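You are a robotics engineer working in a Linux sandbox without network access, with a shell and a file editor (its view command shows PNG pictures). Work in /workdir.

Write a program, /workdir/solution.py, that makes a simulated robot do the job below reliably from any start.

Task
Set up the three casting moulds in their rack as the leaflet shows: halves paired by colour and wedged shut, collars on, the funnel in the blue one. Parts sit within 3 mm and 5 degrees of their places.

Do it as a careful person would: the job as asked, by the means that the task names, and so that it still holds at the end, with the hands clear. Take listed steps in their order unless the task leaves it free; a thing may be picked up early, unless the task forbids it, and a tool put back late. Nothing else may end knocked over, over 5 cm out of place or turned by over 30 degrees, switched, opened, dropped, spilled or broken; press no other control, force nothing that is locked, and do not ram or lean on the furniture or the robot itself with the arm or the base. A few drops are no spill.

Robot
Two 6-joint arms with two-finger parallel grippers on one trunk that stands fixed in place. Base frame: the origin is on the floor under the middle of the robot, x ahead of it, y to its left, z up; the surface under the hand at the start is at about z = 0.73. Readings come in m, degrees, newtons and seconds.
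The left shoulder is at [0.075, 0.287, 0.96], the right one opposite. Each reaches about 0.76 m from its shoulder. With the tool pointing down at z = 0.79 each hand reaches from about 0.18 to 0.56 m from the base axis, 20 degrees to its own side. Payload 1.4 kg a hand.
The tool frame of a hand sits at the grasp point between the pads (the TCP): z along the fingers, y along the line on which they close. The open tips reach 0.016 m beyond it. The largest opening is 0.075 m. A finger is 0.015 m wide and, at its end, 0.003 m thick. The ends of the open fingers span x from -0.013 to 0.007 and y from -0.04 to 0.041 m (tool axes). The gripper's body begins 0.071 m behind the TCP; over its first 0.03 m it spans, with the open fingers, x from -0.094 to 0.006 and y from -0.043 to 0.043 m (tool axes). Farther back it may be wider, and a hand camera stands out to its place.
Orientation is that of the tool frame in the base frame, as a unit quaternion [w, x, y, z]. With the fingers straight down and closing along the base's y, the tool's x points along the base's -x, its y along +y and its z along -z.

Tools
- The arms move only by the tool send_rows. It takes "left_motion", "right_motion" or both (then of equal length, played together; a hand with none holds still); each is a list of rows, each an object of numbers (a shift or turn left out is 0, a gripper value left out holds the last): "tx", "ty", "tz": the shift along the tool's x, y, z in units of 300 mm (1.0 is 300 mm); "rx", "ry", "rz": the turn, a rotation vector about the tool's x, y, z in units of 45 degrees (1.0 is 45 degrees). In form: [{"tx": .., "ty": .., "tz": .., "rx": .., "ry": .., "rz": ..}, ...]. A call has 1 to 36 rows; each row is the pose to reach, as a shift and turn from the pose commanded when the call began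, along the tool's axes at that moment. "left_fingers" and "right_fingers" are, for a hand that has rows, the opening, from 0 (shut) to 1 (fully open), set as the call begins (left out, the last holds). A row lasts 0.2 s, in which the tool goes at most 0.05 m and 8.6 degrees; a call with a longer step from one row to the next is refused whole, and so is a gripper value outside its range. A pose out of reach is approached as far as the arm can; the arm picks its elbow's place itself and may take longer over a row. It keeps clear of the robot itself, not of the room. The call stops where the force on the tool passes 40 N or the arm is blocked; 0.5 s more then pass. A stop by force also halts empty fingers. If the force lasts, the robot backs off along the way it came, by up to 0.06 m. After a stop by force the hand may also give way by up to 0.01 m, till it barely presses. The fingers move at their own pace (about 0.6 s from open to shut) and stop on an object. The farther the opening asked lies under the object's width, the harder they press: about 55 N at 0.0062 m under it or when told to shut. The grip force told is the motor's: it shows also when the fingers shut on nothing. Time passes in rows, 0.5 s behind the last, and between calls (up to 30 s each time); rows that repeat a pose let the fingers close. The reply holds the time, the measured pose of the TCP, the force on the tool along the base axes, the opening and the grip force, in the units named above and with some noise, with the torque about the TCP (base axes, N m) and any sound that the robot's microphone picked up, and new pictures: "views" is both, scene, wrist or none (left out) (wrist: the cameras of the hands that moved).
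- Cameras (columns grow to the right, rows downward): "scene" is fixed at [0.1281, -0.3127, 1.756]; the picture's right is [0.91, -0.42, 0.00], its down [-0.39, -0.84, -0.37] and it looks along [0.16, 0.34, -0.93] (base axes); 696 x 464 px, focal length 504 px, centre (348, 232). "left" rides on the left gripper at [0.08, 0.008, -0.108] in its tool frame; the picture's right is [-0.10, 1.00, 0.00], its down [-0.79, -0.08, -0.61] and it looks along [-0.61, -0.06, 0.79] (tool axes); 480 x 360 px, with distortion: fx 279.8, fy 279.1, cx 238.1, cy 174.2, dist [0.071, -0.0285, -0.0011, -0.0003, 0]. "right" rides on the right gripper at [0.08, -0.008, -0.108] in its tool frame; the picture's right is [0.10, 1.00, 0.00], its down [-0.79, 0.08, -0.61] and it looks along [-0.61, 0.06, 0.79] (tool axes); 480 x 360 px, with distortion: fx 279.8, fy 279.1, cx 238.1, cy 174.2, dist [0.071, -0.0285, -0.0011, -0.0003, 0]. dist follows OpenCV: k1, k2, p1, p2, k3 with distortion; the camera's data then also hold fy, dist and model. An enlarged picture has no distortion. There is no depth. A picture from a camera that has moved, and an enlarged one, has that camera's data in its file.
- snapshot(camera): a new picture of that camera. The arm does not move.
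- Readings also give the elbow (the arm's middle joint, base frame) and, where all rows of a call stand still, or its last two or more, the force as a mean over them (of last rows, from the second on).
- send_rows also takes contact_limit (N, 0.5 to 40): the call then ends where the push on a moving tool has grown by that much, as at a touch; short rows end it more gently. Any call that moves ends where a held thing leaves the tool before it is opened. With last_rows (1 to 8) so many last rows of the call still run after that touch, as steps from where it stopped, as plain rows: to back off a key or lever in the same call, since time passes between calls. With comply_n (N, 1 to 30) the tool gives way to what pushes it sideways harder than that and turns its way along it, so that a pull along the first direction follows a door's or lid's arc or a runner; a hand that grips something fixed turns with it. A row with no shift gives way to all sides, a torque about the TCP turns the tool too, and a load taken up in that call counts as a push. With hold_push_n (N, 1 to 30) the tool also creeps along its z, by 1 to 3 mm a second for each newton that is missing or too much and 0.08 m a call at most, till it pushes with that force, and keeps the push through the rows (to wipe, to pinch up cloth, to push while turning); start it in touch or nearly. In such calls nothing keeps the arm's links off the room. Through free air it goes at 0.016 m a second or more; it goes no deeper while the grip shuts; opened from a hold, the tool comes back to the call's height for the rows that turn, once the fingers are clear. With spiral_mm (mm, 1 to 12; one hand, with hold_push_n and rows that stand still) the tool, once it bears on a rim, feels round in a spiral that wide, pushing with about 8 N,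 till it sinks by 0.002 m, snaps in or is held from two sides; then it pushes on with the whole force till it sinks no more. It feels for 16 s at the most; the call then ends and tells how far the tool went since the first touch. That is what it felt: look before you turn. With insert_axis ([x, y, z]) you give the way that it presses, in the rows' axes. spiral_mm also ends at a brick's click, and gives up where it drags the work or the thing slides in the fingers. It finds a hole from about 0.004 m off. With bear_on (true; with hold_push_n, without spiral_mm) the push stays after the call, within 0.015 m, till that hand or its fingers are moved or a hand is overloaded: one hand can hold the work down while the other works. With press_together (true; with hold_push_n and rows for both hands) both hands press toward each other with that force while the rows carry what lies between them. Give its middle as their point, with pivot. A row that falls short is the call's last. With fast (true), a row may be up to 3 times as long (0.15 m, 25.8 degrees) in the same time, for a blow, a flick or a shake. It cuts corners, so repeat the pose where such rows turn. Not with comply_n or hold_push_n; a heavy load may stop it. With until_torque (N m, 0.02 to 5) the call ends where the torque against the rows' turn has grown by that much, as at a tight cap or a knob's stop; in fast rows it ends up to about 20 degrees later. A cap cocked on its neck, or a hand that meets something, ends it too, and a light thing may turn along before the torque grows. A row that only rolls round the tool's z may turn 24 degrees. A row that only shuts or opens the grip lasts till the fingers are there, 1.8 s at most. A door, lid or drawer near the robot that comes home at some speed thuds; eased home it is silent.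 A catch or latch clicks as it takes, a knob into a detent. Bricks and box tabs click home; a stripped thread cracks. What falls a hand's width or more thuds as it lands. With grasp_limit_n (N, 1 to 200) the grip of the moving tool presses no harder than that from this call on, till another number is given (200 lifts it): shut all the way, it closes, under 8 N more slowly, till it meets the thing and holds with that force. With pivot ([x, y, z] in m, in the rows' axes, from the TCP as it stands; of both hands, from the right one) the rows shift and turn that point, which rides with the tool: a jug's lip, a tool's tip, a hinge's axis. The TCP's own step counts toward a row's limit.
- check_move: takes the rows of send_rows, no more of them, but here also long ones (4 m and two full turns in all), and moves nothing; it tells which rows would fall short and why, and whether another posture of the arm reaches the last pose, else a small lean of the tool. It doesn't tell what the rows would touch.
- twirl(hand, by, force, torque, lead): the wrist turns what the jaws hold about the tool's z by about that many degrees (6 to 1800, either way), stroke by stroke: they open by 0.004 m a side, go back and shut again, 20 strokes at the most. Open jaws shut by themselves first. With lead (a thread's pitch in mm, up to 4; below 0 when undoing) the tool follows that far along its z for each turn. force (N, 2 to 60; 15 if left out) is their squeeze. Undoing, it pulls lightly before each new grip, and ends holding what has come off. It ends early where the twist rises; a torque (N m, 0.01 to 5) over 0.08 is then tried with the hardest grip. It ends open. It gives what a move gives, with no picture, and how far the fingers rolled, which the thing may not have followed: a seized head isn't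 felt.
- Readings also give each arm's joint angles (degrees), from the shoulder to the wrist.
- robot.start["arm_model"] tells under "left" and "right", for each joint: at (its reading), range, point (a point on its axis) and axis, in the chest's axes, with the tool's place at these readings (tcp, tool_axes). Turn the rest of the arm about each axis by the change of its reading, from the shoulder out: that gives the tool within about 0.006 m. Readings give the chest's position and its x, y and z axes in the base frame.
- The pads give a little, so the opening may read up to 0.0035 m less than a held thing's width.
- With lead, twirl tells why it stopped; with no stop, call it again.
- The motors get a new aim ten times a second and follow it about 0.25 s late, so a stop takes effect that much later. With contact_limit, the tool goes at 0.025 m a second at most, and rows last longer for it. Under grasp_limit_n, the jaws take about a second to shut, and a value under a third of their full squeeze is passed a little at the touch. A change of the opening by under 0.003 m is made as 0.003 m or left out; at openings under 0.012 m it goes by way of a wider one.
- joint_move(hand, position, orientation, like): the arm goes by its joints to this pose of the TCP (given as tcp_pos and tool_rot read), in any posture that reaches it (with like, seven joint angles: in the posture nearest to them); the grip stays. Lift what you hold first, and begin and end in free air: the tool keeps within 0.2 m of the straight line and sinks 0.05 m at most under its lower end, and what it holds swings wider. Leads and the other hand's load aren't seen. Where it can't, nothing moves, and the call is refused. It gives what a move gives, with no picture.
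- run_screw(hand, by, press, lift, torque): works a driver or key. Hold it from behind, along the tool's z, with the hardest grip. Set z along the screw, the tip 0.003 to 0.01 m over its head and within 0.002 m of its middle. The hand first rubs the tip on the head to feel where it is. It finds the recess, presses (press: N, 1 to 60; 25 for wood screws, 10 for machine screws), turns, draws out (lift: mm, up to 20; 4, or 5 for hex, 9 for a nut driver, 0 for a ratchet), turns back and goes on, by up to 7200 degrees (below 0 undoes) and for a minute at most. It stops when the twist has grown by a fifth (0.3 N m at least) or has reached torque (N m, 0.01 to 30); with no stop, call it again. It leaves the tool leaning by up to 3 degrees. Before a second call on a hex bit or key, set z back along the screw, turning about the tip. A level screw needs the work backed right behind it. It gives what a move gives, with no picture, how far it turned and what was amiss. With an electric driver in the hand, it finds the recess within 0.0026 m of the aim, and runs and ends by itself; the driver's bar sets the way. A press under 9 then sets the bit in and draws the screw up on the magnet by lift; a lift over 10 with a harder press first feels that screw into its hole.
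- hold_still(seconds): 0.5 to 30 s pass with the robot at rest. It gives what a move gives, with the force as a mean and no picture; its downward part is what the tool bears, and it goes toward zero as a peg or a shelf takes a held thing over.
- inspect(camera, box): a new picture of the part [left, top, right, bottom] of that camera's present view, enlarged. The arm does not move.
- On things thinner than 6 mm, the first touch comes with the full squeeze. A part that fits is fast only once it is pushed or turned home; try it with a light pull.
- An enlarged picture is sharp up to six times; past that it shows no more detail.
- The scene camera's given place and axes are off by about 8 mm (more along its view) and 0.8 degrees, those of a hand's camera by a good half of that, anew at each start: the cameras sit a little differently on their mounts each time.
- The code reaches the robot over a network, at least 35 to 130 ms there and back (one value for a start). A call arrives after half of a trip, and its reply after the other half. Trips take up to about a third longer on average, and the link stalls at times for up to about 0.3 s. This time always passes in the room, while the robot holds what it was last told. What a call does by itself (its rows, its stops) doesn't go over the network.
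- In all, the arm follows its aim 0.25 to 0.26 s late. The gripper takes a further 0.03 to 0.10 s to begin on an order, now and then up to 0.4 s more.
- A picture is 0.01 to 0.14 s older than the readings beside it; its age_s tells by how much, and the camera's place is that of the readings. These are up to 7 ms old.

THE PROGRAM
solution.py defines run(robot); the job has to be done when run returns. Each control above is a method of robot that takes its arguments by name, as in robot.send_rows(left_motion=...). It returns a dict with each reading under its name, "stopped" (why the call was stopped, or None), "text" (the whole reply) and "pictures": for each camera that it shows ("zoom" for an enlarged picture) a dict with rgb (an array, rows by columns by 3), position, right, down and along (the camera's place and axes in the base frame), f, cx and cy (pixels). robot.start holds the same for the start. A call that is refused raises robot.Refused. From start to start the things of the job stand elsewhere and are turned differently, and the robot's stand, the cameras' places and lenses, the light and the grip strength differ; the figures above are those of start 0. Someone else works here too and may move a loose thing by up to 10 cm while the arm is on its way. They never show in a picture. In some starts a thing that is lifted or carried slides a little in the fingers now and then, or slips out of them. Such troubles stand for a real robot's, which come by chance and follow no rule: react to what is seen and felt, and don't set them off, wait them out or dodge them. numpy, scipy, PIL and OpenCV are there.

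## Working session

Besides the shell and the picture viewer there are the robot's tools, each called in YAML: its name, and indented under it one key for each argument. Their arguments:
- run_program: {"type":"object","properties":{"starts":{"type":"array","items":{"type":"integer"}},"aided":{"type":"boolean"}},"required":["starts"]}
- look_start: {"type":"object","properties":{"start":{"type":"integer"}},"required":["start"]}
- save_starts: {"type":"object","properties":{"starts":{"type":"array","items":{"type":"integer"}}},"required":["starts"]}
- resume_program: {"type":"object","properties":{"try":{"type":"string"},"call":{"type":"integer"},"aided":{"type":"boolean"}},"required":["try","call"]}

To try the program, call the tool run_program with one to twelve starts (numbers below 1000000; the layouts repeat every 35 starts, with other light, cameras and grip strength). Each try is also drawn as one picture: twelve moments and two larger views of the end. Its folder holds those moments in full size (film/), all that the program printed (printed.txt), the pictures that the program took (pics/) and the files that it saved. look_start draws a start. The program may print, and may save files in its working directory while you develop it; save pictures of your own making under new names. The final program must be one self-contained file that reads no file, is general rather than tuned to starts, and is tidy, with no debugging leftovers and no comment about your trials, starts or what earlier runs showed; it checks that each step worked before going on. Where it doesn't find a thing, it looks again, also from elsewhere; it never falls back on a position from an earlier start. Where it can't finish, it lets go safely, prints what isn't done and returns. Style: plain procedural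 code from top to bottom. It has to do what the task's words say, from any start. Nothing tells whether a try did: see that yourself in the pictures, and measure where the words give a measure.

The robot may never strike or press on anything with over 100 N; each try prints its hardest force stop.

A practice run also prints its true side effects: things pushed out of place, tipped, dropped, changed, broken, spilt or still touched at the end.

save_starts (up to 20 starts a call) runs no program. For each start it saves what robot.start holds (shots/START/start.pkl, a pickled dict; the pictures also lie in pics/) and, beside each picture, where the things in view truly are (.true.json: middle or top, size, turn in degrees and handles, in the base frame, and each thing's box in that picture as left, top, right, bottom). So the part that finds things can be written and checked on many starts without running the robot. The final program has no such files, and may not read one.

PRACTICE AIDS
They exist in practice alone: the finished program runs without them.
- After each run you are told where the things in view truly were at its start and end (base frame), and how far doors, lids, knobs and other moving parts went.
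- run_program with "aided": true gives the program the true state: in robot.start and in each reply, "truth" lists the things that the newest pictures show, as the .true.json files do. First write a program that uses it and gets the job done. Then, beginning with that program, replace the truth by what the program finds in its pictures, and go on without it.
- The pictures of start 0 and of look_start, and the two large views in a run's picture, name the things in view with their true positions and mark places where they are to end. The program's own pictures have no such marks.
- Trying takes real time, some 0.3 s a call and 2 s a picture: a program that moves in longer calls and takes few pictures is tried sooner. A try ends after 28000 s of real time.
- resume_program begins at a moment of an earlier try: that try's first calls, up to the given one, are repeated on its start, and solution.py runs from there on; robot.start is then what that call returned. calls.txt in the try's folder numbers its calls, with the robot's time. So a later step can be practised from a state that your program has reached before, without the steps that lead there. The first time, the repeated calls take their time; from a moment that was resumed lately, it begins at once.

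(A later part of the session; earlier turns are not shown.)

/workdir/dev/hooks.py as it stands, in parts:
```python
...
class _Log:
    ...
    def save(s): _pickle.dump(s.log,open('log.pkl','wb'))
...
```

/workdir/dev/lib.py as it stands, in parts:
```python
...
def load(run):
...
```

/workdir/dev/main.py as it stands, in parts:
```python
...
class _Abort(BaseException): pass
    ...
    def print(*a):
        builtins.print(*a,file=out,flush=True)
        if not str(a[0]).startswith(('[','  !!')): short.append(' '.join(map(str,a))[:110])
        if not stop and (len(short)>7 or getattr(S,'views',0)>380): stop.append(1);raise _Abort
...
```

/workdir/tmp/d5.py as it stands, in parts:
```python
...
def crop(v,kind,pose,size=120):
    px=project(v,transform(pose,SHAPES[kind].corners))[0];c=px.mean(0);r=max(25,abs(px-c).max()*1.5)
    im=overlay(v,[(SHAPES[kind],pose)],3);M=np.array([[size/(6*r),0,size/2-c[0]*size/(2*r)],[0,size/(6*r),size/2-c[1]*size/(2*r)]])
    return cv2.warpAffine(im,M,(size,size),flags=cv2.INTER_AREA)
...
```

run_program:
  starts: [140,142,143,144,145,147,149,151,152,153,169,157]

```text
start 140: the program ran to its end; ended at 1001 s after 544 calls; force stops 0; side effects: none; picture: runs/034_start140/film.png
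truly, at the start (base frame, m): blue-striped mould half middle [0.438, 0.233, 0.784], turned 79.0 degrees; blue-striped mould half middle [0.276, -0.083, 0.784], turned -89.0 degrees; wooden wedge middle [0.206, 0.105, 0.777], turned -90.0 degrees; pouring collar middle [0.25, 0.244, 0.755], turned -77.0 degrees; green-striped mould half middle [0.392, 0.352, 0.784], turned -159.0 degrees; green-striped mould half middle [0.403, -0.271, 0.784], turned -42.0 degrees; wooden wedge middle [0.206, 0.03, 0.777], turned -90.0 degrees; pouring collar middle [0.258, 0.167, 0.755], turned 140.0 degrees; yellow-striped mould half middle [0.277, 0.398, 0.784], turned 41.0 degrees; yellow-striped mould half middle [0.324, -0.21, 0.784], turned -27.0 degrees; wooden wedge middle [0.206, -0.045, 0.777], turned -90.0 degrees; pouring collar middle [0.25, -0.256, 0.755], turned -115.0 degrees; slip funnel middle [0.352, -0.36, 0.772], turned 59.0 degrees; casting rack middle [0.369, 0.03, 0.777], turned -90.0 degrees; casting mould board middle [0.325, 0.03, 0.748], turned -90.0 degrees; casting mould leaflet middle [0.643, 0.004, 0.863], turned -81.0 degrees
truly, at the end (base frame, m): blue-striped mould half middle [0.363, 0.13, 0.804], turned 90.0 degrees; blue-striped mould half middle [0.388, 0.13, 0.804], turned -90.0 degrees; pouring collar middle [0.376, 0.13, 0.852], turned -74.0 degrees; green-striped mould half middle [0.363, 0.03, 0.804], turned 90.0 degrees; green-striped mould half middle [0.388, 0.029, 0.804], turned -90.0 degrees; wooden wedge middle [0.338, 0.03, 0.8], turned -90.0 degrees; pouring collar middle [0.376, -0.07, 0.852], turned 97.0 degrees; wooden wedge middle [0.338, 0.131, 0.8], turned -90.0 degrees
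front half of the blue mould: the left arm stopped short (stopped in row 6 (left hand): the held thing left the tool; the commanded pose is now the measured one)
All three moulds are set up.

start 142: the program ran to its end; ended at 1095 s after 541 calls; force stops 0; side effects: none; picture: runs/034_start142/film.png
truly, at the start (base frame, m): blue-striped mould half middle [0.32, 0.414, 0.784], turned -42.0 degrees; blue-striped mould half middle [0.475, -0.252, 0.784], turned 85.0 degrees; green-striped mould half middle [0.402, 0.358, 0.784], turned -133.0 degrees; green-striped mould half middle [0.376, -0.163, 0.784], turned -158.0 degrees; wooden wedge middle [0.206, 0.03, 0.777], turned -90.0 degrees; pouring collar middle [0.246, 0.174, 0.755], turned 162.0 degrees; yellow-striped mould half middle [0.353, 0.273, 0.784], turned -111.0 degrees; yellow-striped mould half middle [0.327, -0.353, 0.784], turned 38.0 degrees; wooden wedge middle [0.206, -0.045, 0.777], turned -90.0 degrees; pouring collar middle [0.292, -0.2, 0.755], turned 124.0 degrees; slip funnel middle [0.25, -0.335, 0.773], turned -90.0 degrees; casting rack middle [0.369, 0.03, 0.777], turned -90.0 degrees; casting mould board middle [0.325, 0.03, 0.748], turned -90.0 degrees; casting mould leaflet middle [0.612, 0.105, 0.863], turned -92.0 degrees
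truly, at the end (base frame, m): blue-striped mould half middle [0.388, 0.131, 0.804], turned -90.0 degrees; blue-striped mould half middle [0.363, 0.13, 0.804], turned 90.0 degrees; wooden wedge middle [0.338, 0.131, 0.8], turned -90.0 degrees; pouring collar middle [0.376, 0.131, 0.852], turned 8.0 degrees; green-striped mould half middle [0.388, 0.031, 0.804], turned -90.0 degrees; green-striped mould half middle [0.363, 0.031, 0.804], turned 90.0 degrees; wooden wedge middle [0.338, 0.03, 0.8], turned -90.0 degrees; pouring collar middle [0.375, 0.031, 0.852], turned -76.0 degrees; yellow-striped mould half middle [0.388, -0.069, 0.804], turned -90.0 degrees; yellow-striped mould half middle [0.363, -0.07, 0.804], turned 90.0 degrees; wooden wedge middle [0.338, -0.07, 0.8], turned -90.0 degrees; pouring collar middle [0.375, -0.07, 0.852], turned 109.0 degrees; slip funnel middle [0.377, 0.131, 0.875], turned 13.0 degrees
All three moulds are set up.

start 143: the program ran to its end; ended at 956 s after 516 calls; force stops 0; side effects: none; picture: runs/034_start143/film.png
truly, at the start (base frame, m): blue-striped mould half middle [0.293, 0.581, 0.784], turned 133.0 degrees; blue-striped mould half middle [0.249, 0.02, 0.784], turned 135.0 degrees; wooden wedge middle [0.206, 0.255, 0.777], turned -90.0 degrees; pouring collar middle [0.265, 0.514, 0.755], turned 170.0 degrees; green-striped mould half middle [0.365, 0.464, 0.784], turned 65.0 degrees; green-striped mould half middle [0.468, 0.062, 0.784], turned -171.0 degrees; wooden wedge middle [0.206, 0.18, 0.777], turned -90.0 degrees; pouring collar middle [0.266, 0.376, 0.755], turned 75.0 degrees; yellow-striped mould half middle [0.267, 0.139, 0.784], turned 83.0 degrees; yellow-striped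 mould half middle [0.36, -0.201, 0.784], turned 18.0 degrees; wooden wedge middle [0.206, 0.105, 0.777], turned -90.0 degrees; pouring collar middle [0.334, -0.052, 0.755], turned -131.0 degrees; slip funnel middle [0.296, -0.13, 0.772], turned 87.0 degrees; casting rack middle [0.369, 0.18, 0.777], turned -90.0 degrees; casting mould board middle [0.325, 0.18, 0.748], turned -90.0 degrees; casting mould leaflet middle [0.642, 0.081, 0.863], turned -90.0 degrees
truly, at the end (base frame, m): blue-striped mould half middle [0.363, 0.281, 0.804], turned 90.0 degrees; blue-striped mould half middle [0.388, 0.28, 0.804], turned -90.0 degrees; wooden wedge middle [0.338, 0.08, 0.801], turned -90.0 degrees; pouring collar middle [0.375, 0.28, 0.852], turned -175.0 degrees; green-striped mould half middle [0.363, 0.18, 0.804], turned 90.0 degrees; green-striped mould half middle [0.388, 0.18, 0.804], turned -90.0 degrees; wooden wedge middle [0.338, 0.28, 0.8], turned -90.0 degrees; pouring collar middle [0.375, 0.18, 0.852], turned 90.0 degrees; yellow-striped mould half middle [0.363, 0.08, 0.804], turned 90.0 degrees; yellow-striped mould half middle [0.388, 0.079, 0.804], turned -90.0 degrees; wooden wedge middle [0.338, 0.181, 0.801], turned -90.0 degrees; pouring collar middle [0.375, 0.08, 0.852], turned -65.0 degrees; slip funnel middle [0.375, 0.28, 0.875], turned 148.0 degrees
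All three moulds are set up.

start 144: the program ran to its end; ended at 825 s after 495 calls; force stops 0; side effects: none; picture: runs/034_start144/film.png
truly, at the start (base frame, m): blue-striped mould half middle [0.498, 0.536, 0.784], turned 83.0 degrees; blue-striped mould half middle [0.367, 0.12, 0.784], turned -53.0 degrees; wooden wedge middle [0.306, 0.355, 0.777], turned -90.0 degrees; pouring collar middle [0.394, 0.662, 0.755], turned -92.0 degrees; green-striped mould half middle [0.355, 0.448, 0.784], turned 154.0 degrees; green-striped mould half middle [0.438, 0.056, 0.784], turned -87.0 degrees; wooden wedge middle [0.306, 0.28, 0.777], turned -90.0 degrees; pouring collar middle [0.401, 0.583, 0.755], turned -167.0 degrees; yellow-striped mould half middle [0.484, 0.658, 0.784], turned 147.0 degrees; yellow-striped mould half middle [0.57, 0.102, 0.784], turned 65.0 degrees; wooden wedge middle [0.306, 0.205, 0.777], turned -90.0 degrees; pouring collar middle [0.355, 0.04, 0.755], turned -90.0 degrees; slip funnel middle [0.408, -0.101, 0.76], turned -127.0 degrees; casting mould board middle [0.425, 0.28, 0.748], turned -90.0 degrees; casting rack middle [0.469, 0.28, 0.777], turned -90.0 degrees
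truly, at the end (base frame, m): blue-striped mould half middle [0.463, 0.38, 0.804], turned 90.0 degrees; blue-striped mould half middle [0.488, 0.38, 0.804], turned -90.0 degrees; wooden wedge middle [0.438, 0.281, 0.801], turned -90.0 degrees; pouring collar middle [0.476, 0.38, 0.852], turned 5.0 degrees; green-striped mould half middle [0.463, 0.279, 0.804], turned 90.0 degrees; green-striped mould half middle [0.488, 0.279, 0.804], turned -90.0 degrees; wooden wedge middle [0.438, 0.179, 0.8], turned -90.0 degrees; pouring collar middle [0.475, 0.279, 0.852], turned -57.0 degrees; yellow-striped mould half middle [0.488, 0.179, 0.804], turned -90.0 degrees; yellow-striped mould half middle [0.463, 0.18, 0.804], turned 90.0 degrees; wooden wedge middle [0.438, 0.381, 0.801], turned -90.0 degrees; pouring collar middle [0.476, 0.179, 0.852], turned -91.0 degrees; slip funnel middle [0.476, 0.38, 0.875], turned -142.0 degrees
All three moulds are set up.

start 145: the program ran to its end; ended at 907 s after 533 calls; force stops 0; side effects: none; picture: runs/034_start145/film.png
truly, at the start (base frame, m): blue-striped mould half middle [0.451, 0.359, 0.784], turned 20.0 degrees; blue-striped mould half middle [0.439, -0.141, 0.784], turned 30.0 degrees; wooden wedge middle [0.206, 0.155, 0.777], turned -90.0 degrees; pouring collar middle [0.243, 0.381, 0.755], turned 139.0 degrees; green-striped mould half middle [0.258, 0.114, 0.784], turned 180.0 degrees; green-striped mould half middle [0.473, -0.036, 0.784], turned 68.0 degrees; wooden wedge middle [0.206, 0.08, 0.777], turned -90.0 degrees; pouring collar middle [0.304, 0.311, 0.755], turned -124.0 degrees; yellow-striped mould half middle [0.468, 0.113, 0.784], turned -70.0 degrees;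 yellow-striped mould half middle [0.458, -0.254, 0.784], turned 163.0 degrees; wooden wedge middle [0.206, 0.005, 0.777], turned -90.0 degrees; pouring collar middle [0.344, -0.137, 0.755], turned -84.0 degrees; slip funnel middle [0.287, -0.293, 0.772], turned 169.0 degrees; casting rack middle [0.369, 0.08, 0.777], turned -90.0 degrees; casting mould board middle [0.325, 0.08, 0.748], turned -90.0 degrees; casting mould leaflet middle [0.642, 0.078, 0.863], turned -82.0 degrees
truly, at the end (base frame, m): blue-striped mould half middle [0.388, 0.179, 0.804], turned -90.0 degrees; blue-striped mould half middle [0.363, 0.18, 0.804], turned 90.0 degrees; wooden wedge middle [0.338, 0.081, 0.8], turned -90.0 degrees; pouring collar middle [0.375, -0.02, 0.852], turned 144.0 degrees; green-striped mould half middle [0.388, 0.081, 0.804], turned -90.0 degrees; green-striped mould half middle [0.363, 0.08, 0.804], turned 90.0 degrees; wooden wedge middle [0.338, 0.181, 0.8], turned -90.0 degrees; pouring collar middle [0.376, 0.179, 0.852], turned -134.0 degrees; yellow-striped mould half middle [0.388, -0.02, 0.804], turned -90.0 degrees; yellow-striped mould half middle [0.363, -0.02, 0.804], turned 90.0 degrees; wooden wedge middle [0.338, -0.02, 0.8], turned -90.0 degrees; pouring collar middle [0.375, 0.08, 0.852], turned 123.0 degrees; slip funnel middle [0.376, 0.179, 0.875], turned 152.0 degrees
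front half of the blue mould: the left arm stopped short (stopped in row 6 (left hand): the held thing left the tool; the commanded pose is now the measured one)
All three moulds are set up.

start 147: the program ran to its end; ended at 843 s after 520 calls; force stops 0; side effects: none; picture: runs/034_start147/film.png
truly, at the start (base frame, m): blue-striped mould half middle [0.402, 0.392, 0.784], turned 81.0 degrees; blue-striped mould half middle [0.457, -0.176, 0.784], turned 80.0 degrees; wooden wedge middle [0.206, 0.205, 0.777], turned -90.0 degrees; pouring collar middle [0.257, 0.471, 0.755], turned 84.0 degrees; green-striped mould half middle [0.382, 0.519, 0.784], turned -41.0 degrees; green-striped mould half middle [0.342, -0.144, 0.784], turned 135.0 degrees; wooden wedge middle [0.206, 0.13, 0.777], turned -90.0 degrees; pouring collar middle [0.243, 0.306, 0.755], turned -142.0 degrees; yellow-striped mould half middle [0.354, 0.35, 0.784], turned -90.0 degrees; yellow-striped mould half middle [0.436, -0.09, 0.784], turned 90.0 degrees; wooden wedge middle [0.206, 0.055, 0.777], turned -90.0 degrees; pouring collar middle [0.288, -0.076, 0.755], turned -179.0 degrees; slip funnel middle [0.351, -0.25, 0.772], turned -158.0 degrees; casting rack middle [0.369, 0.13, 0.777], turned -90.0 degrees; casting mould board middle [0.325, 0.13, 0.748], turned -90.0 degrees; casting mould leaflet middle [0.647, 0.105, 0.863], turned -90.0 degrees
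truly, at the end (base frame, m): blue-striped mould half middle [0.363, 0.23, 0.804], turned 90.0 degrees; blue-striped mould half middle [0.388, 0.229, 0.804], turned -90.0 degrees; wooden wedge middle [0.338, 0.23, 0.801], turned -90.0 degrees; pouring collar middle [0.376, 0.031, 0.852], turned -135.0 degrees; green-striped mould half middle [0.388, 0.13, 0.804], turned -90.0 degrees; green-striped mould half middle [0.363, 0.129, 0.804], turned 90.0 degrees; wooden wedge middle [0.338, 0.029, 0.801], turned -90.0 degrees; pouring collar middle [0.375, 0.13, 0.852], turned -1.0 degrees; yellow-striped mould half middle [0.388, 0.031, 0.804], turned -90.0 degrees; yellow-striped mould half middle [0.363, 0.03, 0.804], turned 90.0 degrees; wooden wedge middle [0.338, 0.13, 0.8], turned -90.0 degrees; pouring collar middle [0.376, 0.23, 0.852], turned 45.0 degrees; slip funnel middle [0.376, 0.229, 0.875], turned -89.0 degrees
wedge of the yellow mould: not in its place
All three moulds are set up.

start 149: the program ran to its end; ended at 840 s after 498 calls; force stops 0; side effects: none; picture: runs/034_start149/film.png
truly, at the start (base frame, m): blue-striped mould half middle [0.38, 0.368, 0.784], turned -116.0 degrees; blue-striped mould half middle [0.411, -0.272, 0.784], turned -59.0 degrees; wooden wedge middle [0.206, 0.155, 0.777], turned -90.0 degrees; pouring collar middle [0.29, 0.415, 0.755], turned -17.0 degrees; green-striped mould half middle [0.26, 0.165, 0.784], turned -173.0 degrees; green-striped mould half middle [0.362, -0.121, 0.784], turned -168.0 degrees; wooden wedge middle [0.206, 0.08, 0.777], turned -90.0 degrees; pouring collar middle [0.262, 0.26, 0.755], turned -78.0 degrees; yellow-striped mould half middle [0.477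, 0.367, 0.784], turned -19.0 degrees; yellow-striped mould half middle [0.243, -0.055, 0.784], turned -20.0 degrees; wooden wedge middle [0.206, 0.005, 0.777], turned -90.0 degrees; pouring collar middle [0.277, -0.13, 0.755], turned 163.0 degrees; slip funnel middle [0.251, -0.247, 0.772], turned -126.0 degrees; casting rack middle [0.369, 0.08, 0.777], turned -90.0 degrees; casting mould board middle [0.325, 0.08, 0.748], turned -90.0 degrees; casting mould leaflet middle [0.652, 0.087, 0.863], turned -83.0 degrees
truly, at the end (base frame, m): blue-striped mould half middle [0.388, 0.179, 0.804], turned -90.0 degrees; blue-striped mould half middle [0.363, 0.179, 0.804], turned 90.0 degrees; wooden wedge middle [0.338, 0.08, 0.801], turned -90.0 degrees; pouring collar middle [0.375, 0.079, 0.852], turned 126.0 degrees; green-striped mould half middle [0.388, 0.08, 0.804], turned -90.0 degrees; green-striped mould half middle [0.363, 0.079, 0.804], turned 90.0 degrees; wooden wedge middle [0.338, 0.181, 0.8], turned -90.0 degrees; pouring collar middle [0.376, 0.179, 0.852], turned -90.0 degrees; yellow-striped mould half middle [0.388, -0.02, 0.804], turned -90.0 degrees; yellow-striped mould half middle [0.363, -0.019, 0.804], turned 90.0 degrees; wooden wedge middle [0.338, -0.02, 0.799], turned -90.0 degrees; pouring collar middle [0.375, -0.019, 0.852], turned -3.0 degrees; slip funnel middle [0.376, 0.179, 0.875], turned -42.0 degrees
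All three moulds are set up.

start 151: the program ran to its end; ended at 869 s after 495 calls; force stops 0; side effects: none; picture: runs/034_start151/film.png
truly, at the start (base frame, m): blue-striped mould half middle [0.281, 0.391, 0.784], turned 24.0 degrees; blue-striped mould half middle [0.325, -0.072, 0.784], turned 118.0 degrees; wooden wedge middle [0.206, 0.205, 0.777], turned -90.0 degrees; pouring collar middle [0.275, 0.488, 0.755], turned 92.0 degrees; green-striped mould half middle [0.341, 0.501, 0.784], turned 71.0 degrees; green-striped mould half middle [0.447, -0.165, 0.784], turned -4.0 degrees; wooden wedge middle [0.206, 0.13, 0.777], turned -90.0 degrees; pouring collar middle [0.266, 0.299, 0.755], turned -64.0 degrees; yellow-striped mould half middle [0.266, 0.219, 0.784], turned 88.0 degrees; yellow-striped mould half middle [0.474, -0.095, 0.784], turned 96.0 degrees; wooden wedge middle [0.206, 0.055, 0.777], turned -90.0 degrees; pouring collar middle [0.255, -0.11, 0.755], turned -90.0 degrees; slip funnel middle [0.33, -0.253, 0.772], turned -85.0 degrees; casting rack middle [0.369, 0.13, 0.777], turned -90.0 degrees; casting mould board middle [0.325, 0.13, 0.748], turned -90.0 degrees; casting mould leaflet middle [0.648, 0.091, 0.863], turned -90.0 degrees
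truly, at the end (base frame, m): blue-striped mould half middle [0.363, 0.23, 0.804], turned 90.0 degrees; blue-striped mould half middle [0.388, 0.23, 0.804], turned -90.0 degrees; wooden wedge middle [0.338, 0.132, 0.801], turned -90.0 degrees; pouring collar middle [0.375, 0.231, 0.852], turned 107.0 degrees; green-striped mould half middle [0.363, 0.13, 0.804], turned 90.0 degrees; green-striped mould half middle [0.388, 0.129, 0.804], turned -90.0 degrees; wooden wedge middle [0.338, 0.231, 0.801], turned -90.0 degrees; pouring collar middle [0.376, 0.129, 0.852], turned 72.0 degrees; yellow-striped mould half middle [0.388, 0.031, 0.804], turned -90.0 degrees; yellow-striped mould half middle [0.363, 0.031, 0.804], turned 90.0 degrees; wooden wedge middle [0.338, 0.031, 0.799], turned -90.0 degrees; pouring collar middle [0.375, 0.031, 0.852], turned -135.0 degrees; slip funnel middle [0.374, 0.231, 0.875], turned -24.0 degrees
All three moulds are set up.

start 152: the program ran to its end; ended at 1009 s after 537 calls; force stops 0; side effects: none; picture: runs/034_start152/film.png
truly, at the start (base frame, m): blue-striped mould half middle [0.266, 0.199, 0.784], turned -13.0 degrees; blue-striped mould half middle [0.449, -0.203, 0.784], turned -62.0 degrees; wooden wedge middle [0.206, 0.205, 0.777], turned -90.0 degrees; pouring collar middle [0.293, 0.442, 0.755], turned 98.0 degrees; green-striped mould half middle [0.324, 0.538, 0.784], turned -78.0 degrees; green-striped mould half middle [0.342, -0.191, 0.784], turned -180.0 degrees; wooden wedge middle [0.206, 0.13, 0.777], turned -90.0 degrees; pouring collar middle [0.263, 0.269, 0.755], turned 3.0 degrees; yellow-striped mould half middle [0.368, 0.388, 0.784], turned 58.0 degrees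; yellow-striped mould half middle [0.373, -0.115, 0.784], turned -161.0 degrees; wooden wedge middle [0.206, 0.055, 0.777], turned -90.0 degrees; pouring collar middle [0.299, -0.082, 0.755], turned 142.0 degrees; slip funnel middle [0.268, -0.182, 0.772], turned 174.0 degrees; casting rack middle [0.369, 0.13, 0.777], turned -90.0 degrees; casting mould board middle [0.325, 0.13, 0.748], turned -90.0 degrees; casting mould leaflet middle [0.64, 0.179, 0.863], turned -100.0 degrees
truly, at the end (base frame, m): blue-striped mould half middle [0.363, 0.23, 0.804], turned 90.0 degrees; blue-striped mould half middle [0.388, 0.229, 0.804], turned -90.0 degrees; wooden wedge middle [0.338, 0.13, 0.8], turned -90.0 degrees; pouring collar middle [0.375, 0.23, 0.852], turned 117.0 degrees; green-striped mould half middle [0.388, 0.131, 0.804], turned -90.0 degrees; green-striped mould half middle [0.363, 0.13, 0.804], turned 90.0 degrees; wooden wedge middle [0.338, 0.029, 0.801], turned -90.0 degrees; pouring collar middle [0.376, 0.031, 0.852], turned -30.0 degrees; yellow-striped mould half middle [0.363, 0.031, 0.804], turned 90.0 degrees; yellow-striped mould half middle [0.388, 0.031, 0.804], turned -90.0 degrees; wooden wedge middle [0.338, 0.229, 0.801], turned -90.0 degrees; pouring collar middle [0.375, 0.13, 0.852], turned 174.0 degrees; slip funnel middle [0.375, 0.23, 0.875], turned -123.0 degrees
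All three moulds are set up.

start 153: the program ran to its end; ended at 819 s after 471 calls; force stops 0; side effects: none; picture: runs/034_start153/film.png
truly, at the start (base frame, m): blue-striped mould half middle [0.272, 0.259, 0.784], turned 117.0 degrees; blue-striped mould half middle [0.344, -0.134, 0.784], turned 121.0 degrees; wooden wedge middle [0.206, 0.205, 0.777], turned -90.0 degrees; pouring collar middle [0.302, 0.499, 0.755], turned -113.0 degrees; green-striped mould half middle [0.407, 0.523, 0.784], turned 157.0 degrees; green-striped mould half middle [0.482, 0.068, 0.784], turned -89.0 degrees; wooden wedge middle [0.206, 0.13, 0.777], turned -90.0 degrees; pouring collar middle [0.271, 0.353, 0.755], turned 83.0 degrees; yellow-striped mould half middle [0.357, 0.372, 0.784], turned 178.0 degrees; yellow-striped mould half middle [0.413, -0.236, 0.784], turned 73.0 degrees; wooden wedge middle [0.206, 0.055, 0.777], turned -90.0 degrees; pouring collar middle [0.35, -0.066, 0.755], turned -1.0 degrees; slip funnel middle [0.329, -0.249, 0.772], turned 24.0 degrees; casting rack middle [0.369, 0.13, 0.777], turned -90.0 degrees; casting mould board middle [0.325, 0.13, 0.748], turned -90.0 degrees; casting mould leaflet middle [0.654, 0.107, 0.863], turned -92.0 degrees
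truly, at the end (base frame, m): blue-striped mould half middle [0.363, 0.23, 0.804], turned 90.0 degrees; blue-striped mould half middle [0.388, 0.23, 0.804], turned -90.0 degrees; wooden wedge middle [0.338, 0.031, 0.801], turned -90.0 degrees; pouring collar middle [0.376, 0.23, 0.852], turned 39.0 degrees; green-striped mould half middle [0.363, 0.131, 0.804], turned 90.0 degrees; green-striped mould half middle [0.388, 0.131, 0.804], turned -90.0 degrees; wooden wedge middle [0.338, 0.131, 0.8], turned -90.0 degrees; pouring collar middle [0.376, 0.131, 0.852], turned -110.0 degrees; yellow-striped mould half middle [0.388, 0.03, 0.804], turned -90.0 degrees; yellow-striped mould half middle [0.363, 0.029, 0.804], turned 90.0 degrees; wooden wedge middle [0.338, 0.23, 0.8], turned -90.0 degrees; pouring collar middle [0.375, 0.03, 0.852], turned -17.0 degrees; slip funnel middle [0.377, 0.23, 0.875], turned 87.0 degrees
All three moulds are set up.

start 169: the program ran to its end; ended at 2023 s after 835 calls; force stops 0; side effects: none; picture: runs/034_start169/film.png
truly, at the start (base frame, m): blue-striped mould half middle [0.545, 0.596, 0.784], turned 156.0 degrees; blue-striped mould half middle [0.475, 0.073, 0.784], turned -110.0 degrees; wooden wedge middle [0.306, 0.355, 0.777], turned -90.0 degrees; pouring collar middle [0.401, 0.666, 0.755], turned -133.0 degrees; green-striped mould half middle [0.561, 0.399, 0.784], turned -102.0 degrees; green-striped mould half middle [0.546, -0.057, 0.784], turned -156.0 degrees; wooden wedge middle [0.306, 0.28, 0.777], turned -90.0 degrees; pouring collar middle [0.38, 0.523, 0.755], turned -99.0 degrees; yellow-striped mould half middle [0.517, 0.529, 0.784], turned -177.0 degrees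; yellow-striped mould half middle [0.461, -0.111, 0.784], turned -78.0 degrees; wooden wedge middle [0.306, 0.205, 0.777], turned -90.0 degrees; pouring collar middle [0.338, 0.109, 0.755], turned -114.0 degrees; slip funnel middle [0.361, -0.044, 0.772], turned -134.0 degrees; casting mould board middle [0.425, 0.28, 0.748], turned -90.0 degrees; casting rack middle [0.469, 0.28, 0.777], turned -90.0 degrees
truly, at the end (base frame, m): blue-striped mould half middle [0.463, 0.38, 0.804], turned 90.0 degrees; blue-striped mould half middle [0.488, 0.379, 0.804], turned -90.0 degrees; wooden wedge middle [0.438, 0.38, 0.801], turned -90.0 degrees; pouring collar middle [0.476, 0.28, 0.852], turned -49.0 degrees; green-striped mould half middle [0.463, 0.281, 0.804], turned 90.0 degrees; green-striped mould half middle [0.488, 0.28, 0.804], turned -90.0 degrees; wooden wedge middle [0.307, 0.253, 0.783], turned -91.0 degrees; pouring collar middle [0.476, 0.379, 0.852], turned 31.0 degrees; yellow-striped mould half middle [0.463, 0.181, 0.804], turned 90.0 degrees; yellow-striped mould half middle [0.488, 0.181, 0.804], turned -90.0 degrees; wooden wedge middle [0.438, 0.28, 0.8], turned -90.0 degrees; pouring collar middle [0.338, 0.109, 0.755], turned -114.0 degrees; slip funnel middle [0.477, 0.379, 0.875], turned 18.0 degrees
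wedge of the yellow mould: the left arm stopped short (stopped in row 6 (left hand): the held thing left the tool; the commanded pose is now the measured one)
wedge of the yellow mould: no wedge found
wedge of the yellow mould: no wedge found
wedge of the yellow mould: no wedge found
wedge of the yellow mould: no wedge found
wedge of the yellow mould: no wedge found
wedge of the yellow mould: no wedge found
Not done: wedge of the yellow mould, collar of the yellow mould

start 157: the program ran to its end; ended at 952 s after 587 calls; force stops 0; side effects: none; picture: runs/034_start157/film.png
truly, at the start (base frame, m): blue-striped mould half middle [0.471, 0.275, 0.784], turned 126.0 degrees; blue-striped mould half middle [0.339, -0.096, 0.784], turned 0.0 degrees; wooden wedge middle [0.206, 0.255, 0.777], turned -90.0 degrees; pouring collar middle [0.353, 0.567, 0.755], turned -148.0 degrees; green-striped mould half middle [0.427, 0.453, 0.784], turned -100.0 degrees; green-striped mould half middle [0.467, 0.091, 0.784], turned -73.0 degrees; wooden wedge middle [0.248, 0.236, 0.746], turned -1.0 degrees; pouring collar middle [0.276, 0.431, 0.755], turned -42.0 degrees; yellow-striped mould half middle [0.258, 0.303, 0.784], turned -174.0 degrees; yellow-striped mould half middle [0.388, -0.164, 0.784], turned -164.0 degrees; wooden wedge middle [0.206, 0.105, 0.777], turned -90.0 degrees; pouring collar middle [0.341, -0.019, 0.755], turned 11.0 degrees; slip funnel middle [0.29, -0.208, 0.772], turned 174.0 degrees; casting rack middle [0.369, 0.18, 0.777], turned -90.0 degrees; casting mould board middle [0.325, 0.18, 0.748], turned -90.0 degrees; casting mould leaflet middle [0.643, 0.088, 0.863], turned -90.0 degrees
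truly, at the end (base frame, m): blue-striped mould half middle [0.388, 0.28, 0.804], turned -90.0 degrees; blue-striped mould half middle [0.363, 0.28, 0.804], turned 90.0 degrees; wooden wedge middle [0.338, 0.18, 0.8], turned -90.0 degrees; pouring collar middle [0.375, 0.18, 0.852], turned -25.0 degrees; green-striped mould half middle [0.363, 0.18, 0.804], turned 90.0 degrees; green-striped mould half middle [0.388, 0.181, 0.804], turned -90.0 degrees; wooden wedge middle [0.338, 0.082, 0.8], turned -90.0 degrees; pouring collar middle [0.376, 0.28, 0.852], turned -48.0 degrees; yellow-striped mould half middle [0.363, 0.08, 0.804], turned 90.0 degrees; yellow-striped mould half middle [0.388, 0.079, 0.804], turned -90.0 degrees; wooden wedge middle [0.338, 0.28, 0.801], turned -90.0 degrees; pouring collar middle [0.375, 0.08, 0.852], turned 38.0 degrees; slip funnel middle [0.376, 0.28, 0.875], turned -108.0 degrees
All three moulds are set up.
```

```bash
cd /workdir && python - <<'E'
from PIL import Image
import glob,os,json,numpy as np,cv2
run='runs/034_start169'
fs=sorted(glob.glob(run+'/pics/*_*.png'),key=lambda f:int(os.path.basename(f).split('_')[0]))
print(len(fs)); print(open(fs[-1][:-4]+'.json').read()[:700])
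P=np.array([0.307,0.253,0.783]);out=[]
for f in fs:
    if 'scene' in f: continue
    j=json.load(open(f[:-4]+'.json'))
    d=P-np.array(j['position']);z=d@j['along']
    u=j['cx']+j['f']*(d@j['right'])/z;v=j['cy']+j['f']*(d@j['down'])/z
    if z>0 and 40<u<440 and 30<v<330: out.append((os.path.basename(f),int(u),int(v),round(z,2)))
print(out[-45:])
E
grep -n -i -E 'stop|left the' runs/034_start169/calls.txt | head
```

```text
307
{"position": [0.4328, 0.5054, 1.1185], "right": [0.9709, -0.1476, 0.1884], "down": [-0.2358, -0.7252, 0.6469], "along": [0.0411, -0.6725, -0.7389], "f": 279.8, "cx": 238.1, "cy": 174.2, "fy": 279.1, "dist": [0.071, -0.0285, -0.0011, -0.0003, 0], "model": "radial", "age_s": 0.108}
[('653_left.png', 107, 198, np.float64(0.35)), ('658_left.png', 80, 194, np.float64(0.33)), ('672_left.png', 80, 219, np.float64(0.35)), ('676_left.png', 90, 140, np.float64(0.34)), ('682_right.png', 201, 194, np.float64(0.4)), ('684_right.png', 346, 117, np.float64(0.44)), ('687_left.png', 59, 165, np.float64(0.37)), ('694_right.png', 272, 159, np.float64(0.43)), ('704_left.png', 96, 176, np.float64(0.34)), ('706_left.png', 46, 87, np.float64(0.28)), ('708_left.png', 96, 32, np.float64(0.23)), ('711_right.png', 321, 172, np.float64(0.49)), ('721_right.png', 426, 196, np.float64(0.44)), ('728_left.png', 67, 125, np.float64(0.28)), ('731_left.png', 83, 184, np.float64(0.36)), ('742_right.png', 424, 183, np.float64(0.46)), ('747_left.png', 151, 193, np.float64(0.32)), ('750_right.png', 257, 149, np.float64(0.52)), ('757_right.png', 258, 157, np.float64(0.46)), ('766_left.png', 342, 39, np.float64(0.3)), ('768_left.png', 425, 58, np.float64(0.25)), ('770_left.png', 370, 70, np.float64(0.25)), ('774_left.png', 402, 148, np.float64(0.31)), ('776_left.png', 157, 183, np.float64(0.3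)), ('780_right.png', 231, 191, np.float64(0.37)), ('783_left.png', 135, 209, np.float64(0.39)), ('785_left.png', 53, 178, np.float64(0.28)), ('791_left.png', 72, 47, np.float64(0.26)), ('793_left.png', 235, 67, np.float64(0.23)), ('795_left.png', 240, 91, np.float64(0.25)), ('808_left.png', 142, 284, np.float64(0.32)), ('812_left.png', 133, 303, np.float64(0.29)), ('814_left.png', 126, 314, np.float64(0.28)), ('819_left.png', 152, 238, np.float64(0.36)), ('822_left.png', 226, 124, np.float64(0.26)), ('824_left.png', 229, 112, np.float64(0.24)), ('826_left.png', 231, 112, np.float64(0.29)), ('828_left.png', 247, 117, np.float64(0.29)), ('842_left.png', 134, 236, np.float64(0.31)), ('846_left.png', 119, 250, np.float64(0.28)), ('849_left.png', 112, 260, np.float64(0.26)), ('854_left.png', 143, 191, np.float64(0.34)), ('892_left.png', 52, 128, np.float64(0.27)), ('896_left.png', 77, 97, np.float64(0.36)), ('898_left.png', 137, 171, np.float64(0.41))]
```

```bash
cd /workdir && python - <<'E'
from PIL import Image
import glob,os
fs=sorted(glob.glob('runs/034_start140/pics/*_*.png'),key=lambda f:int(os.path.basename(f).split('_')[0]))[-4:]
print(fs)
im=Image.new('RGB',(960,720))
for i,f in enumerate(fs): im.paste(Image.open(f).convert('RGB').resize((480,360)),(480*(i%2),360*(i//2)))
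im.save('tmp/end140.png')
E
tail -2 runs/034_start140/calls.txt
```

```text
['runs/034_start140/pics/588_right.png', 'runs/034_start140/pics/590_right.png', 'runs/034_start140/pics/593_right.png', 'runs/034_start140/pics/595_right.png']
543 995.6 s send_rows
544 1001.0 s send_rows
```

View /workdir/tmp/end140.png

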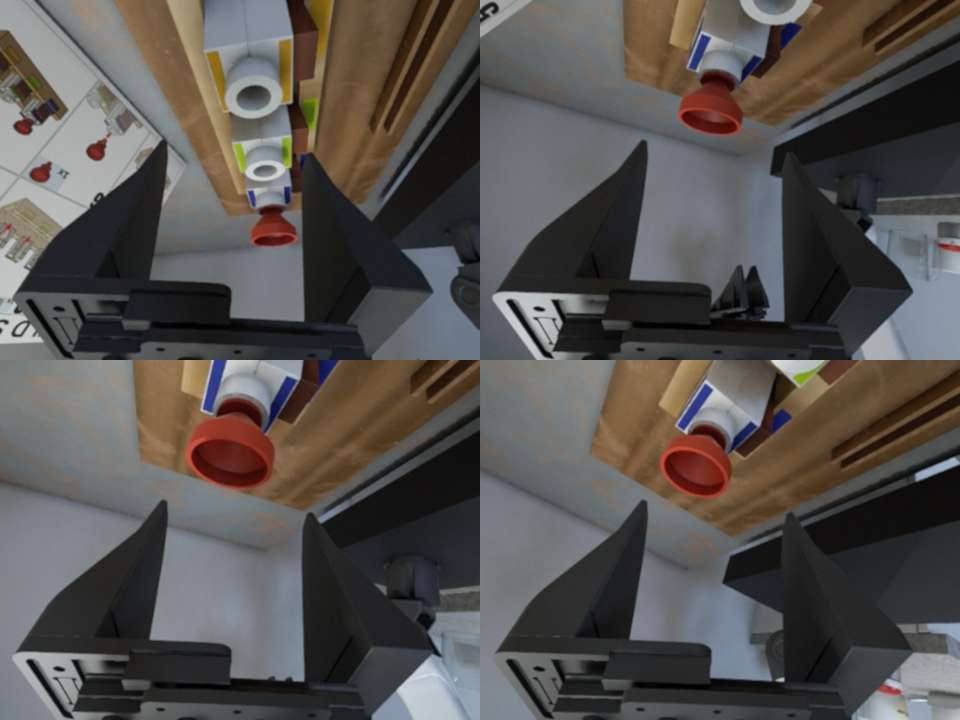

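```bash
cd /workdir && python - <<'E'
from PIL import Image
import glob,os,json,numpy as np,cv2
run='runs/034_start169'
P=np.array([0.307,0.253,0.783])
im=Image.new('RGB',(1280,640))
for i,n in enumerate(['676_left','682_right','747_left','776_left','780_right','793_left','822_left','854_left']):
    f=f'{run}/pics/{n}.png';j=json.load(open(f[:-4]+'.json'))
    d=P-np.array(j['position']);z=d@j['along']
    u=j['cx']+j['f']*(d@j['right'])/z;v=j['cy']+j['f']*(d@j['down'])/z
    im.paste(Image.open(f).convert('RGB').crop((int(u)-70,int(v)-70,int(u)+70,int(v)+70)).resize((320,320),Image.BICUBIC),(320*(i%4),320*(i//4)))
im.save('tmp/w169.png')
E
```

```text
(no output)
```

View /workdir/tmp/w169.png

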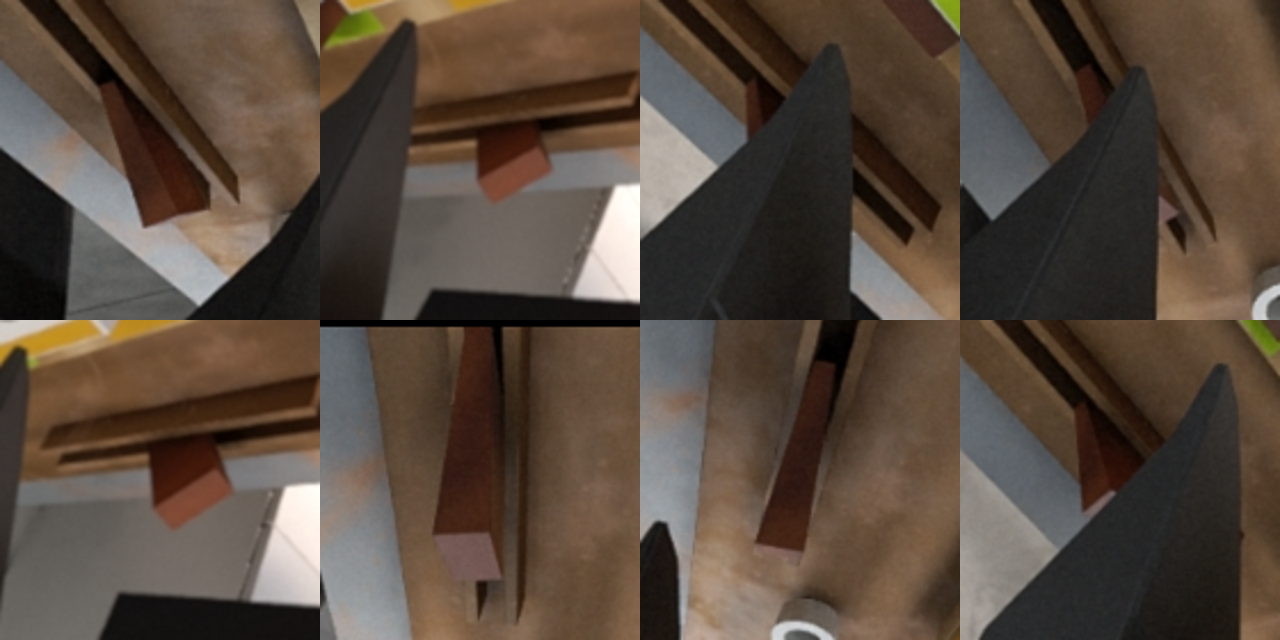

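```bash
cd /workdir && cat tmp/v1.py && cat res.sh dev/resume.py dev/main.py && sed -n '/^def slide_shape/,$p' src/p3_vision.py
```

```text
# usage: v1.py run view1 view2 ...   montage of the views with the state after each look drawn in
exec(open('/workdir/dev/lib.py').read())
def get(run,v):
    st=pickle.load(open(f'runs/{run}/states.pkl','rb'));log=pickle.load(open(f'runs/{run}/log.pkl','rb'))
    h,i,s=st[v-1];S.__dict__.clear();S.__dict__.update(pickle.loads(s));S.last_view={};vars(S).setdefault('force',{});vars(S).setdefault('penalties',{k:np.zeros(2*len(g.tools)) for k,g in GRASPS.items()});[vars(s).setdefault("firm",False) for s in S.steps]
    n=sum(1 for l in log[:i+1] if h in l[2]['pictures'])
    files=sorted(glob.glob(f'runs/{run}/pics/*_{h}.png'),key=lambda f:int(os.path.basename(f).split('_')[0]))
    pic=dict(log[i][2]['pictures'][h],rgb=np.array(Image.open(files[n-1]).convert('RGB')))
    return h,pic,log[i][2].get('truth')
if __name__=='__main__' and 'v1' in sys.argv[0]:
    run=sys.argv[1];ims=[]
    for v in map(int,sys.argv[2:]):
        h,pic,truth=get(run,v);view=look(h,pic)
        items=[(SHAPES[p.kind],p.fit.pose if p.seen_in==view.number and p is not S.held else p.pose) for p in S.parts]
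        ims.append((f'v{v} {h}',overlay(view,items,1)))
    mont(ims,'tmp/a.png',min(3,len(ims)))
class Run:
    def __init__(s,run):
        s.run=run;s.st=pickle.load(open(f'runs/{run}/states.pkl','rb'));s.log=pickle.load(open(f'runs/{run}/log.pkl','rb'))
        s.files={h:sorted(glob.glob(f'runs/{run}/pics/*_{h}.png'),key=lambda f:int(os.path.basename(f).split('_')[0])) for h in SIDE}
        s.cnt={h:np.cumsum([h in l[2]['pictures'] for l in s.log]) for h in SIDE}
        B=[t for l in s.log for t in _true_things(l[2].get('truth') or []) if t.kind=='bench'];s.B=B[0].pose if B else None
    def get(s,v):
        h,i,x=s.st[v-1];S.__dict__.clear();S.__dict__.update(pickle.loads(x));S.last_view={};vars(S).setdefault('force',{});vars(S).setdefault('penalties',{k:np.zeros(2*len(g.tools)) for k,g in GRASPS.items()});[vars(t).setdefault("firm",False) for t in S.steps]
        i=min(i,len(s.log)-1) if v>2 else 0
        if h not in s.log[i][2]['pictures'] or s.cnt[h][i]>len(s.files[h]): return None
        return h,dict(s.log[i][2]['pictures'][h],rgb=np.array(Image.open(s.files[h][s.cnt[h][i]-1]).convert('RGB'))),s.log[i][2].get('truth')
#!/bin/bash
# usage: res.sh run view : builds a program that carries on from that view's state
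cd /workdir
cat > tmp/res_main.py <<F
def _run(robot):
    _restore(robot,'$1',$2);look(_pickle.load(open('/workdir/runs/$1/states.pkl','rb'))[$2-1][0])
    if S.held: free_hands()
    work_through_steps();doubt_steps(np.inf);work_through_steps()
    for hand in SIDE: travel(hand,PARKED)
    print('Not done',[title(s) for s in S.steps if not(s.done and s.good)])
F
./build.sh dev/resume.py dev/main.py tmp/res_main.py; python tmp/r.py $1 $2
def _restore(robot,run,v):
    """state before look v of an earlier try; resume at the call number printed by tmp/r.py"""
    h,i,x=_pickle.load(open(f'/workdir/runs/{run}/states.pkl','rb'))[v-1]
    S.__dict__.update(_pickle.loads(x));S.robot=robot;S.last_view={};S.finger_mask={};S.views=0
    for k,s in enumerate(S.steps): s.layer=min(k//3,4)
    for p in S.parts:
        p.seen_in=-1;vars(p).setdefault('drags',0)
    S.penalties={k:np.zeros(2*len(g.tools)) for k,g in GRASPS.items()};vars(S).setdefault('force',{})
    for hand in SIDE:
        pic=robot.snapshot(camera=hand)['pictures'][hand];o=S.opening[hand];S.opening[hand]=OPEN;view=hand_view(hand,pic);S.opening[hand]=o
        S.last_view[hand]=view;S.finger_mask[hand]=outline_mask(view,view.blockers[:-len(TRUNK)],20)
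_run=run
class _Abort(BaseException): pass
def run(robot):
    import traceback,builtins
    global print
    R=_Log(robot);out=open('dbg.txt','w');short=[]
    def print(*a):
        builtins.print(*a,file=out,flush=True)
        if not str(a[0]).startswith(('[','  !!')): short.append(' '.join(map(str,a))[:110])
        if not stop and (len(short)>7 or getattr(S,'views',0)>380): stop.append(1);raise _Abort
    stop=[]
    try: _run(R)
    except _Abort: short.append('ABORT')
    except Exception: stop.append(1);print(traceback.format_exc());short.append(traceback.format_exc()[-300:])
    finally:
        stop.append(1);R.save();_pickle.dump(_STATES,open('states.pkl','wb'));_pickle.dump(_RES,open('res.pkl','wb'));print('cpu %.0f views %d troubles %d'%(_time.process_time(),S.views,len(short)-1))
        builtins.print('\n'.join(short[-3:]))
def slide_shape(view, form, poses, reach, blockers=(), stride=3, least_share=0.2):
    """Slides each pose over the picture by up to reach pixels; gives merits and poses, the best first."""
    features = feature_maps(view)
    _, rows, columns = features.shape
    steps = np.arange(-(min(reach, 57) // stride), min(reach, 57) // stride + 1) * stride
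    slides = np.stack(np.meshgrid(steps, steps), -1).reshape(-1, 2).astype(int)
    blockers, found = in_the_way(view, view.blockers + list(blockers), form, poses[0]), []
    for pose in poses:
        seen = edges_in_view(view, form, pose, blockers)
        if len(seen.points) < 15 or seen.share < least_share:
            continue
        some = np.linspace(0, len(seen.points) - 1, min(len(seen.points), len(form.edges) // 6 + 20)).astype(int)
        pixels, normals = seen.pixels[some], seen.normals[some]
        direction = np.rint(np.arctan2(normals[:, 1], normals[:, 0]) * 8 / np.pi).astype(int) % 8
        layers = np.r_[10 + direction, seen.colours[some].T.ravel()]
        signs = seen.signs[some].T.ravel()
        weights = np.r_[np.ones(len(some)), 0.5 * signs] / (len(some) + 0.5 * signs[signs > 0].sum() + 6)
        spots = np.rint(np.r_[pixels, pixels + 2.5 * normals, pixels - 2.5 * normals]).astype(int) + 64
        index = (layers * rows + spots[:, 1]) * columns + spots[:, 0]
        merits = weights @ features.ravel()[index[:, None] + slides @ (1, columns)]
        depth = project(view, seen.points)[1].mean()
        move = view.camera[:3, :2] @ (slides[merits.argmax()] / view.focal * depth)
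        found.append((merits.max(), shift(*move) @ pose))
    return sorted(found, key=lambda item: -item[0])


def blobs(mask, smallest):
    """Middle and area of each patch of a mask, the largest first."""
    count, _, stats, middles = cv2.connectedComponentsWithStats(mask.astype(np.uint8))
    patches = [(middles[i], stats[i, 4]) for i in range(1, count) if stats[i, 4] >= smallest]
    return sorted(patches, key=lambda item: -item[1])


def outline_mask(view, solids, grow):
    mask = np.zeros(view.size[::-1], np.uint8)
    for body in solids:
        pixels, depth = project(view, body.corners)
        if (depth > 0.01).sum() > 2:
            cv2.fillConvexPoly(mask, cv2.convexHull(np.clip(pixels[depth > 0.01], -3000, 3000).astype(np.int32)), 1)
    return cv2.dilate(mask, np.ones((2 * grow + 1, 2 * grow + 1))) > 0


def find_shape(view, form, poses, reach, prior, blockers=(), tries=3, expected=None):
    """The best fit that comes of sliding these poses over the picture."""
    starts = slide_shape(view, form, poses, reach, blockers)[:tries]
    return best_of(fit_shape(view, form, pose, prior, blockers, expected=expected) for _, pose in starts)
```

save_starts:
  starts: [169]

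```text
shots/169: start.pkl, pics/000_scene.true.json, pics/000_right.true.json, pics/000_left.true.json
```

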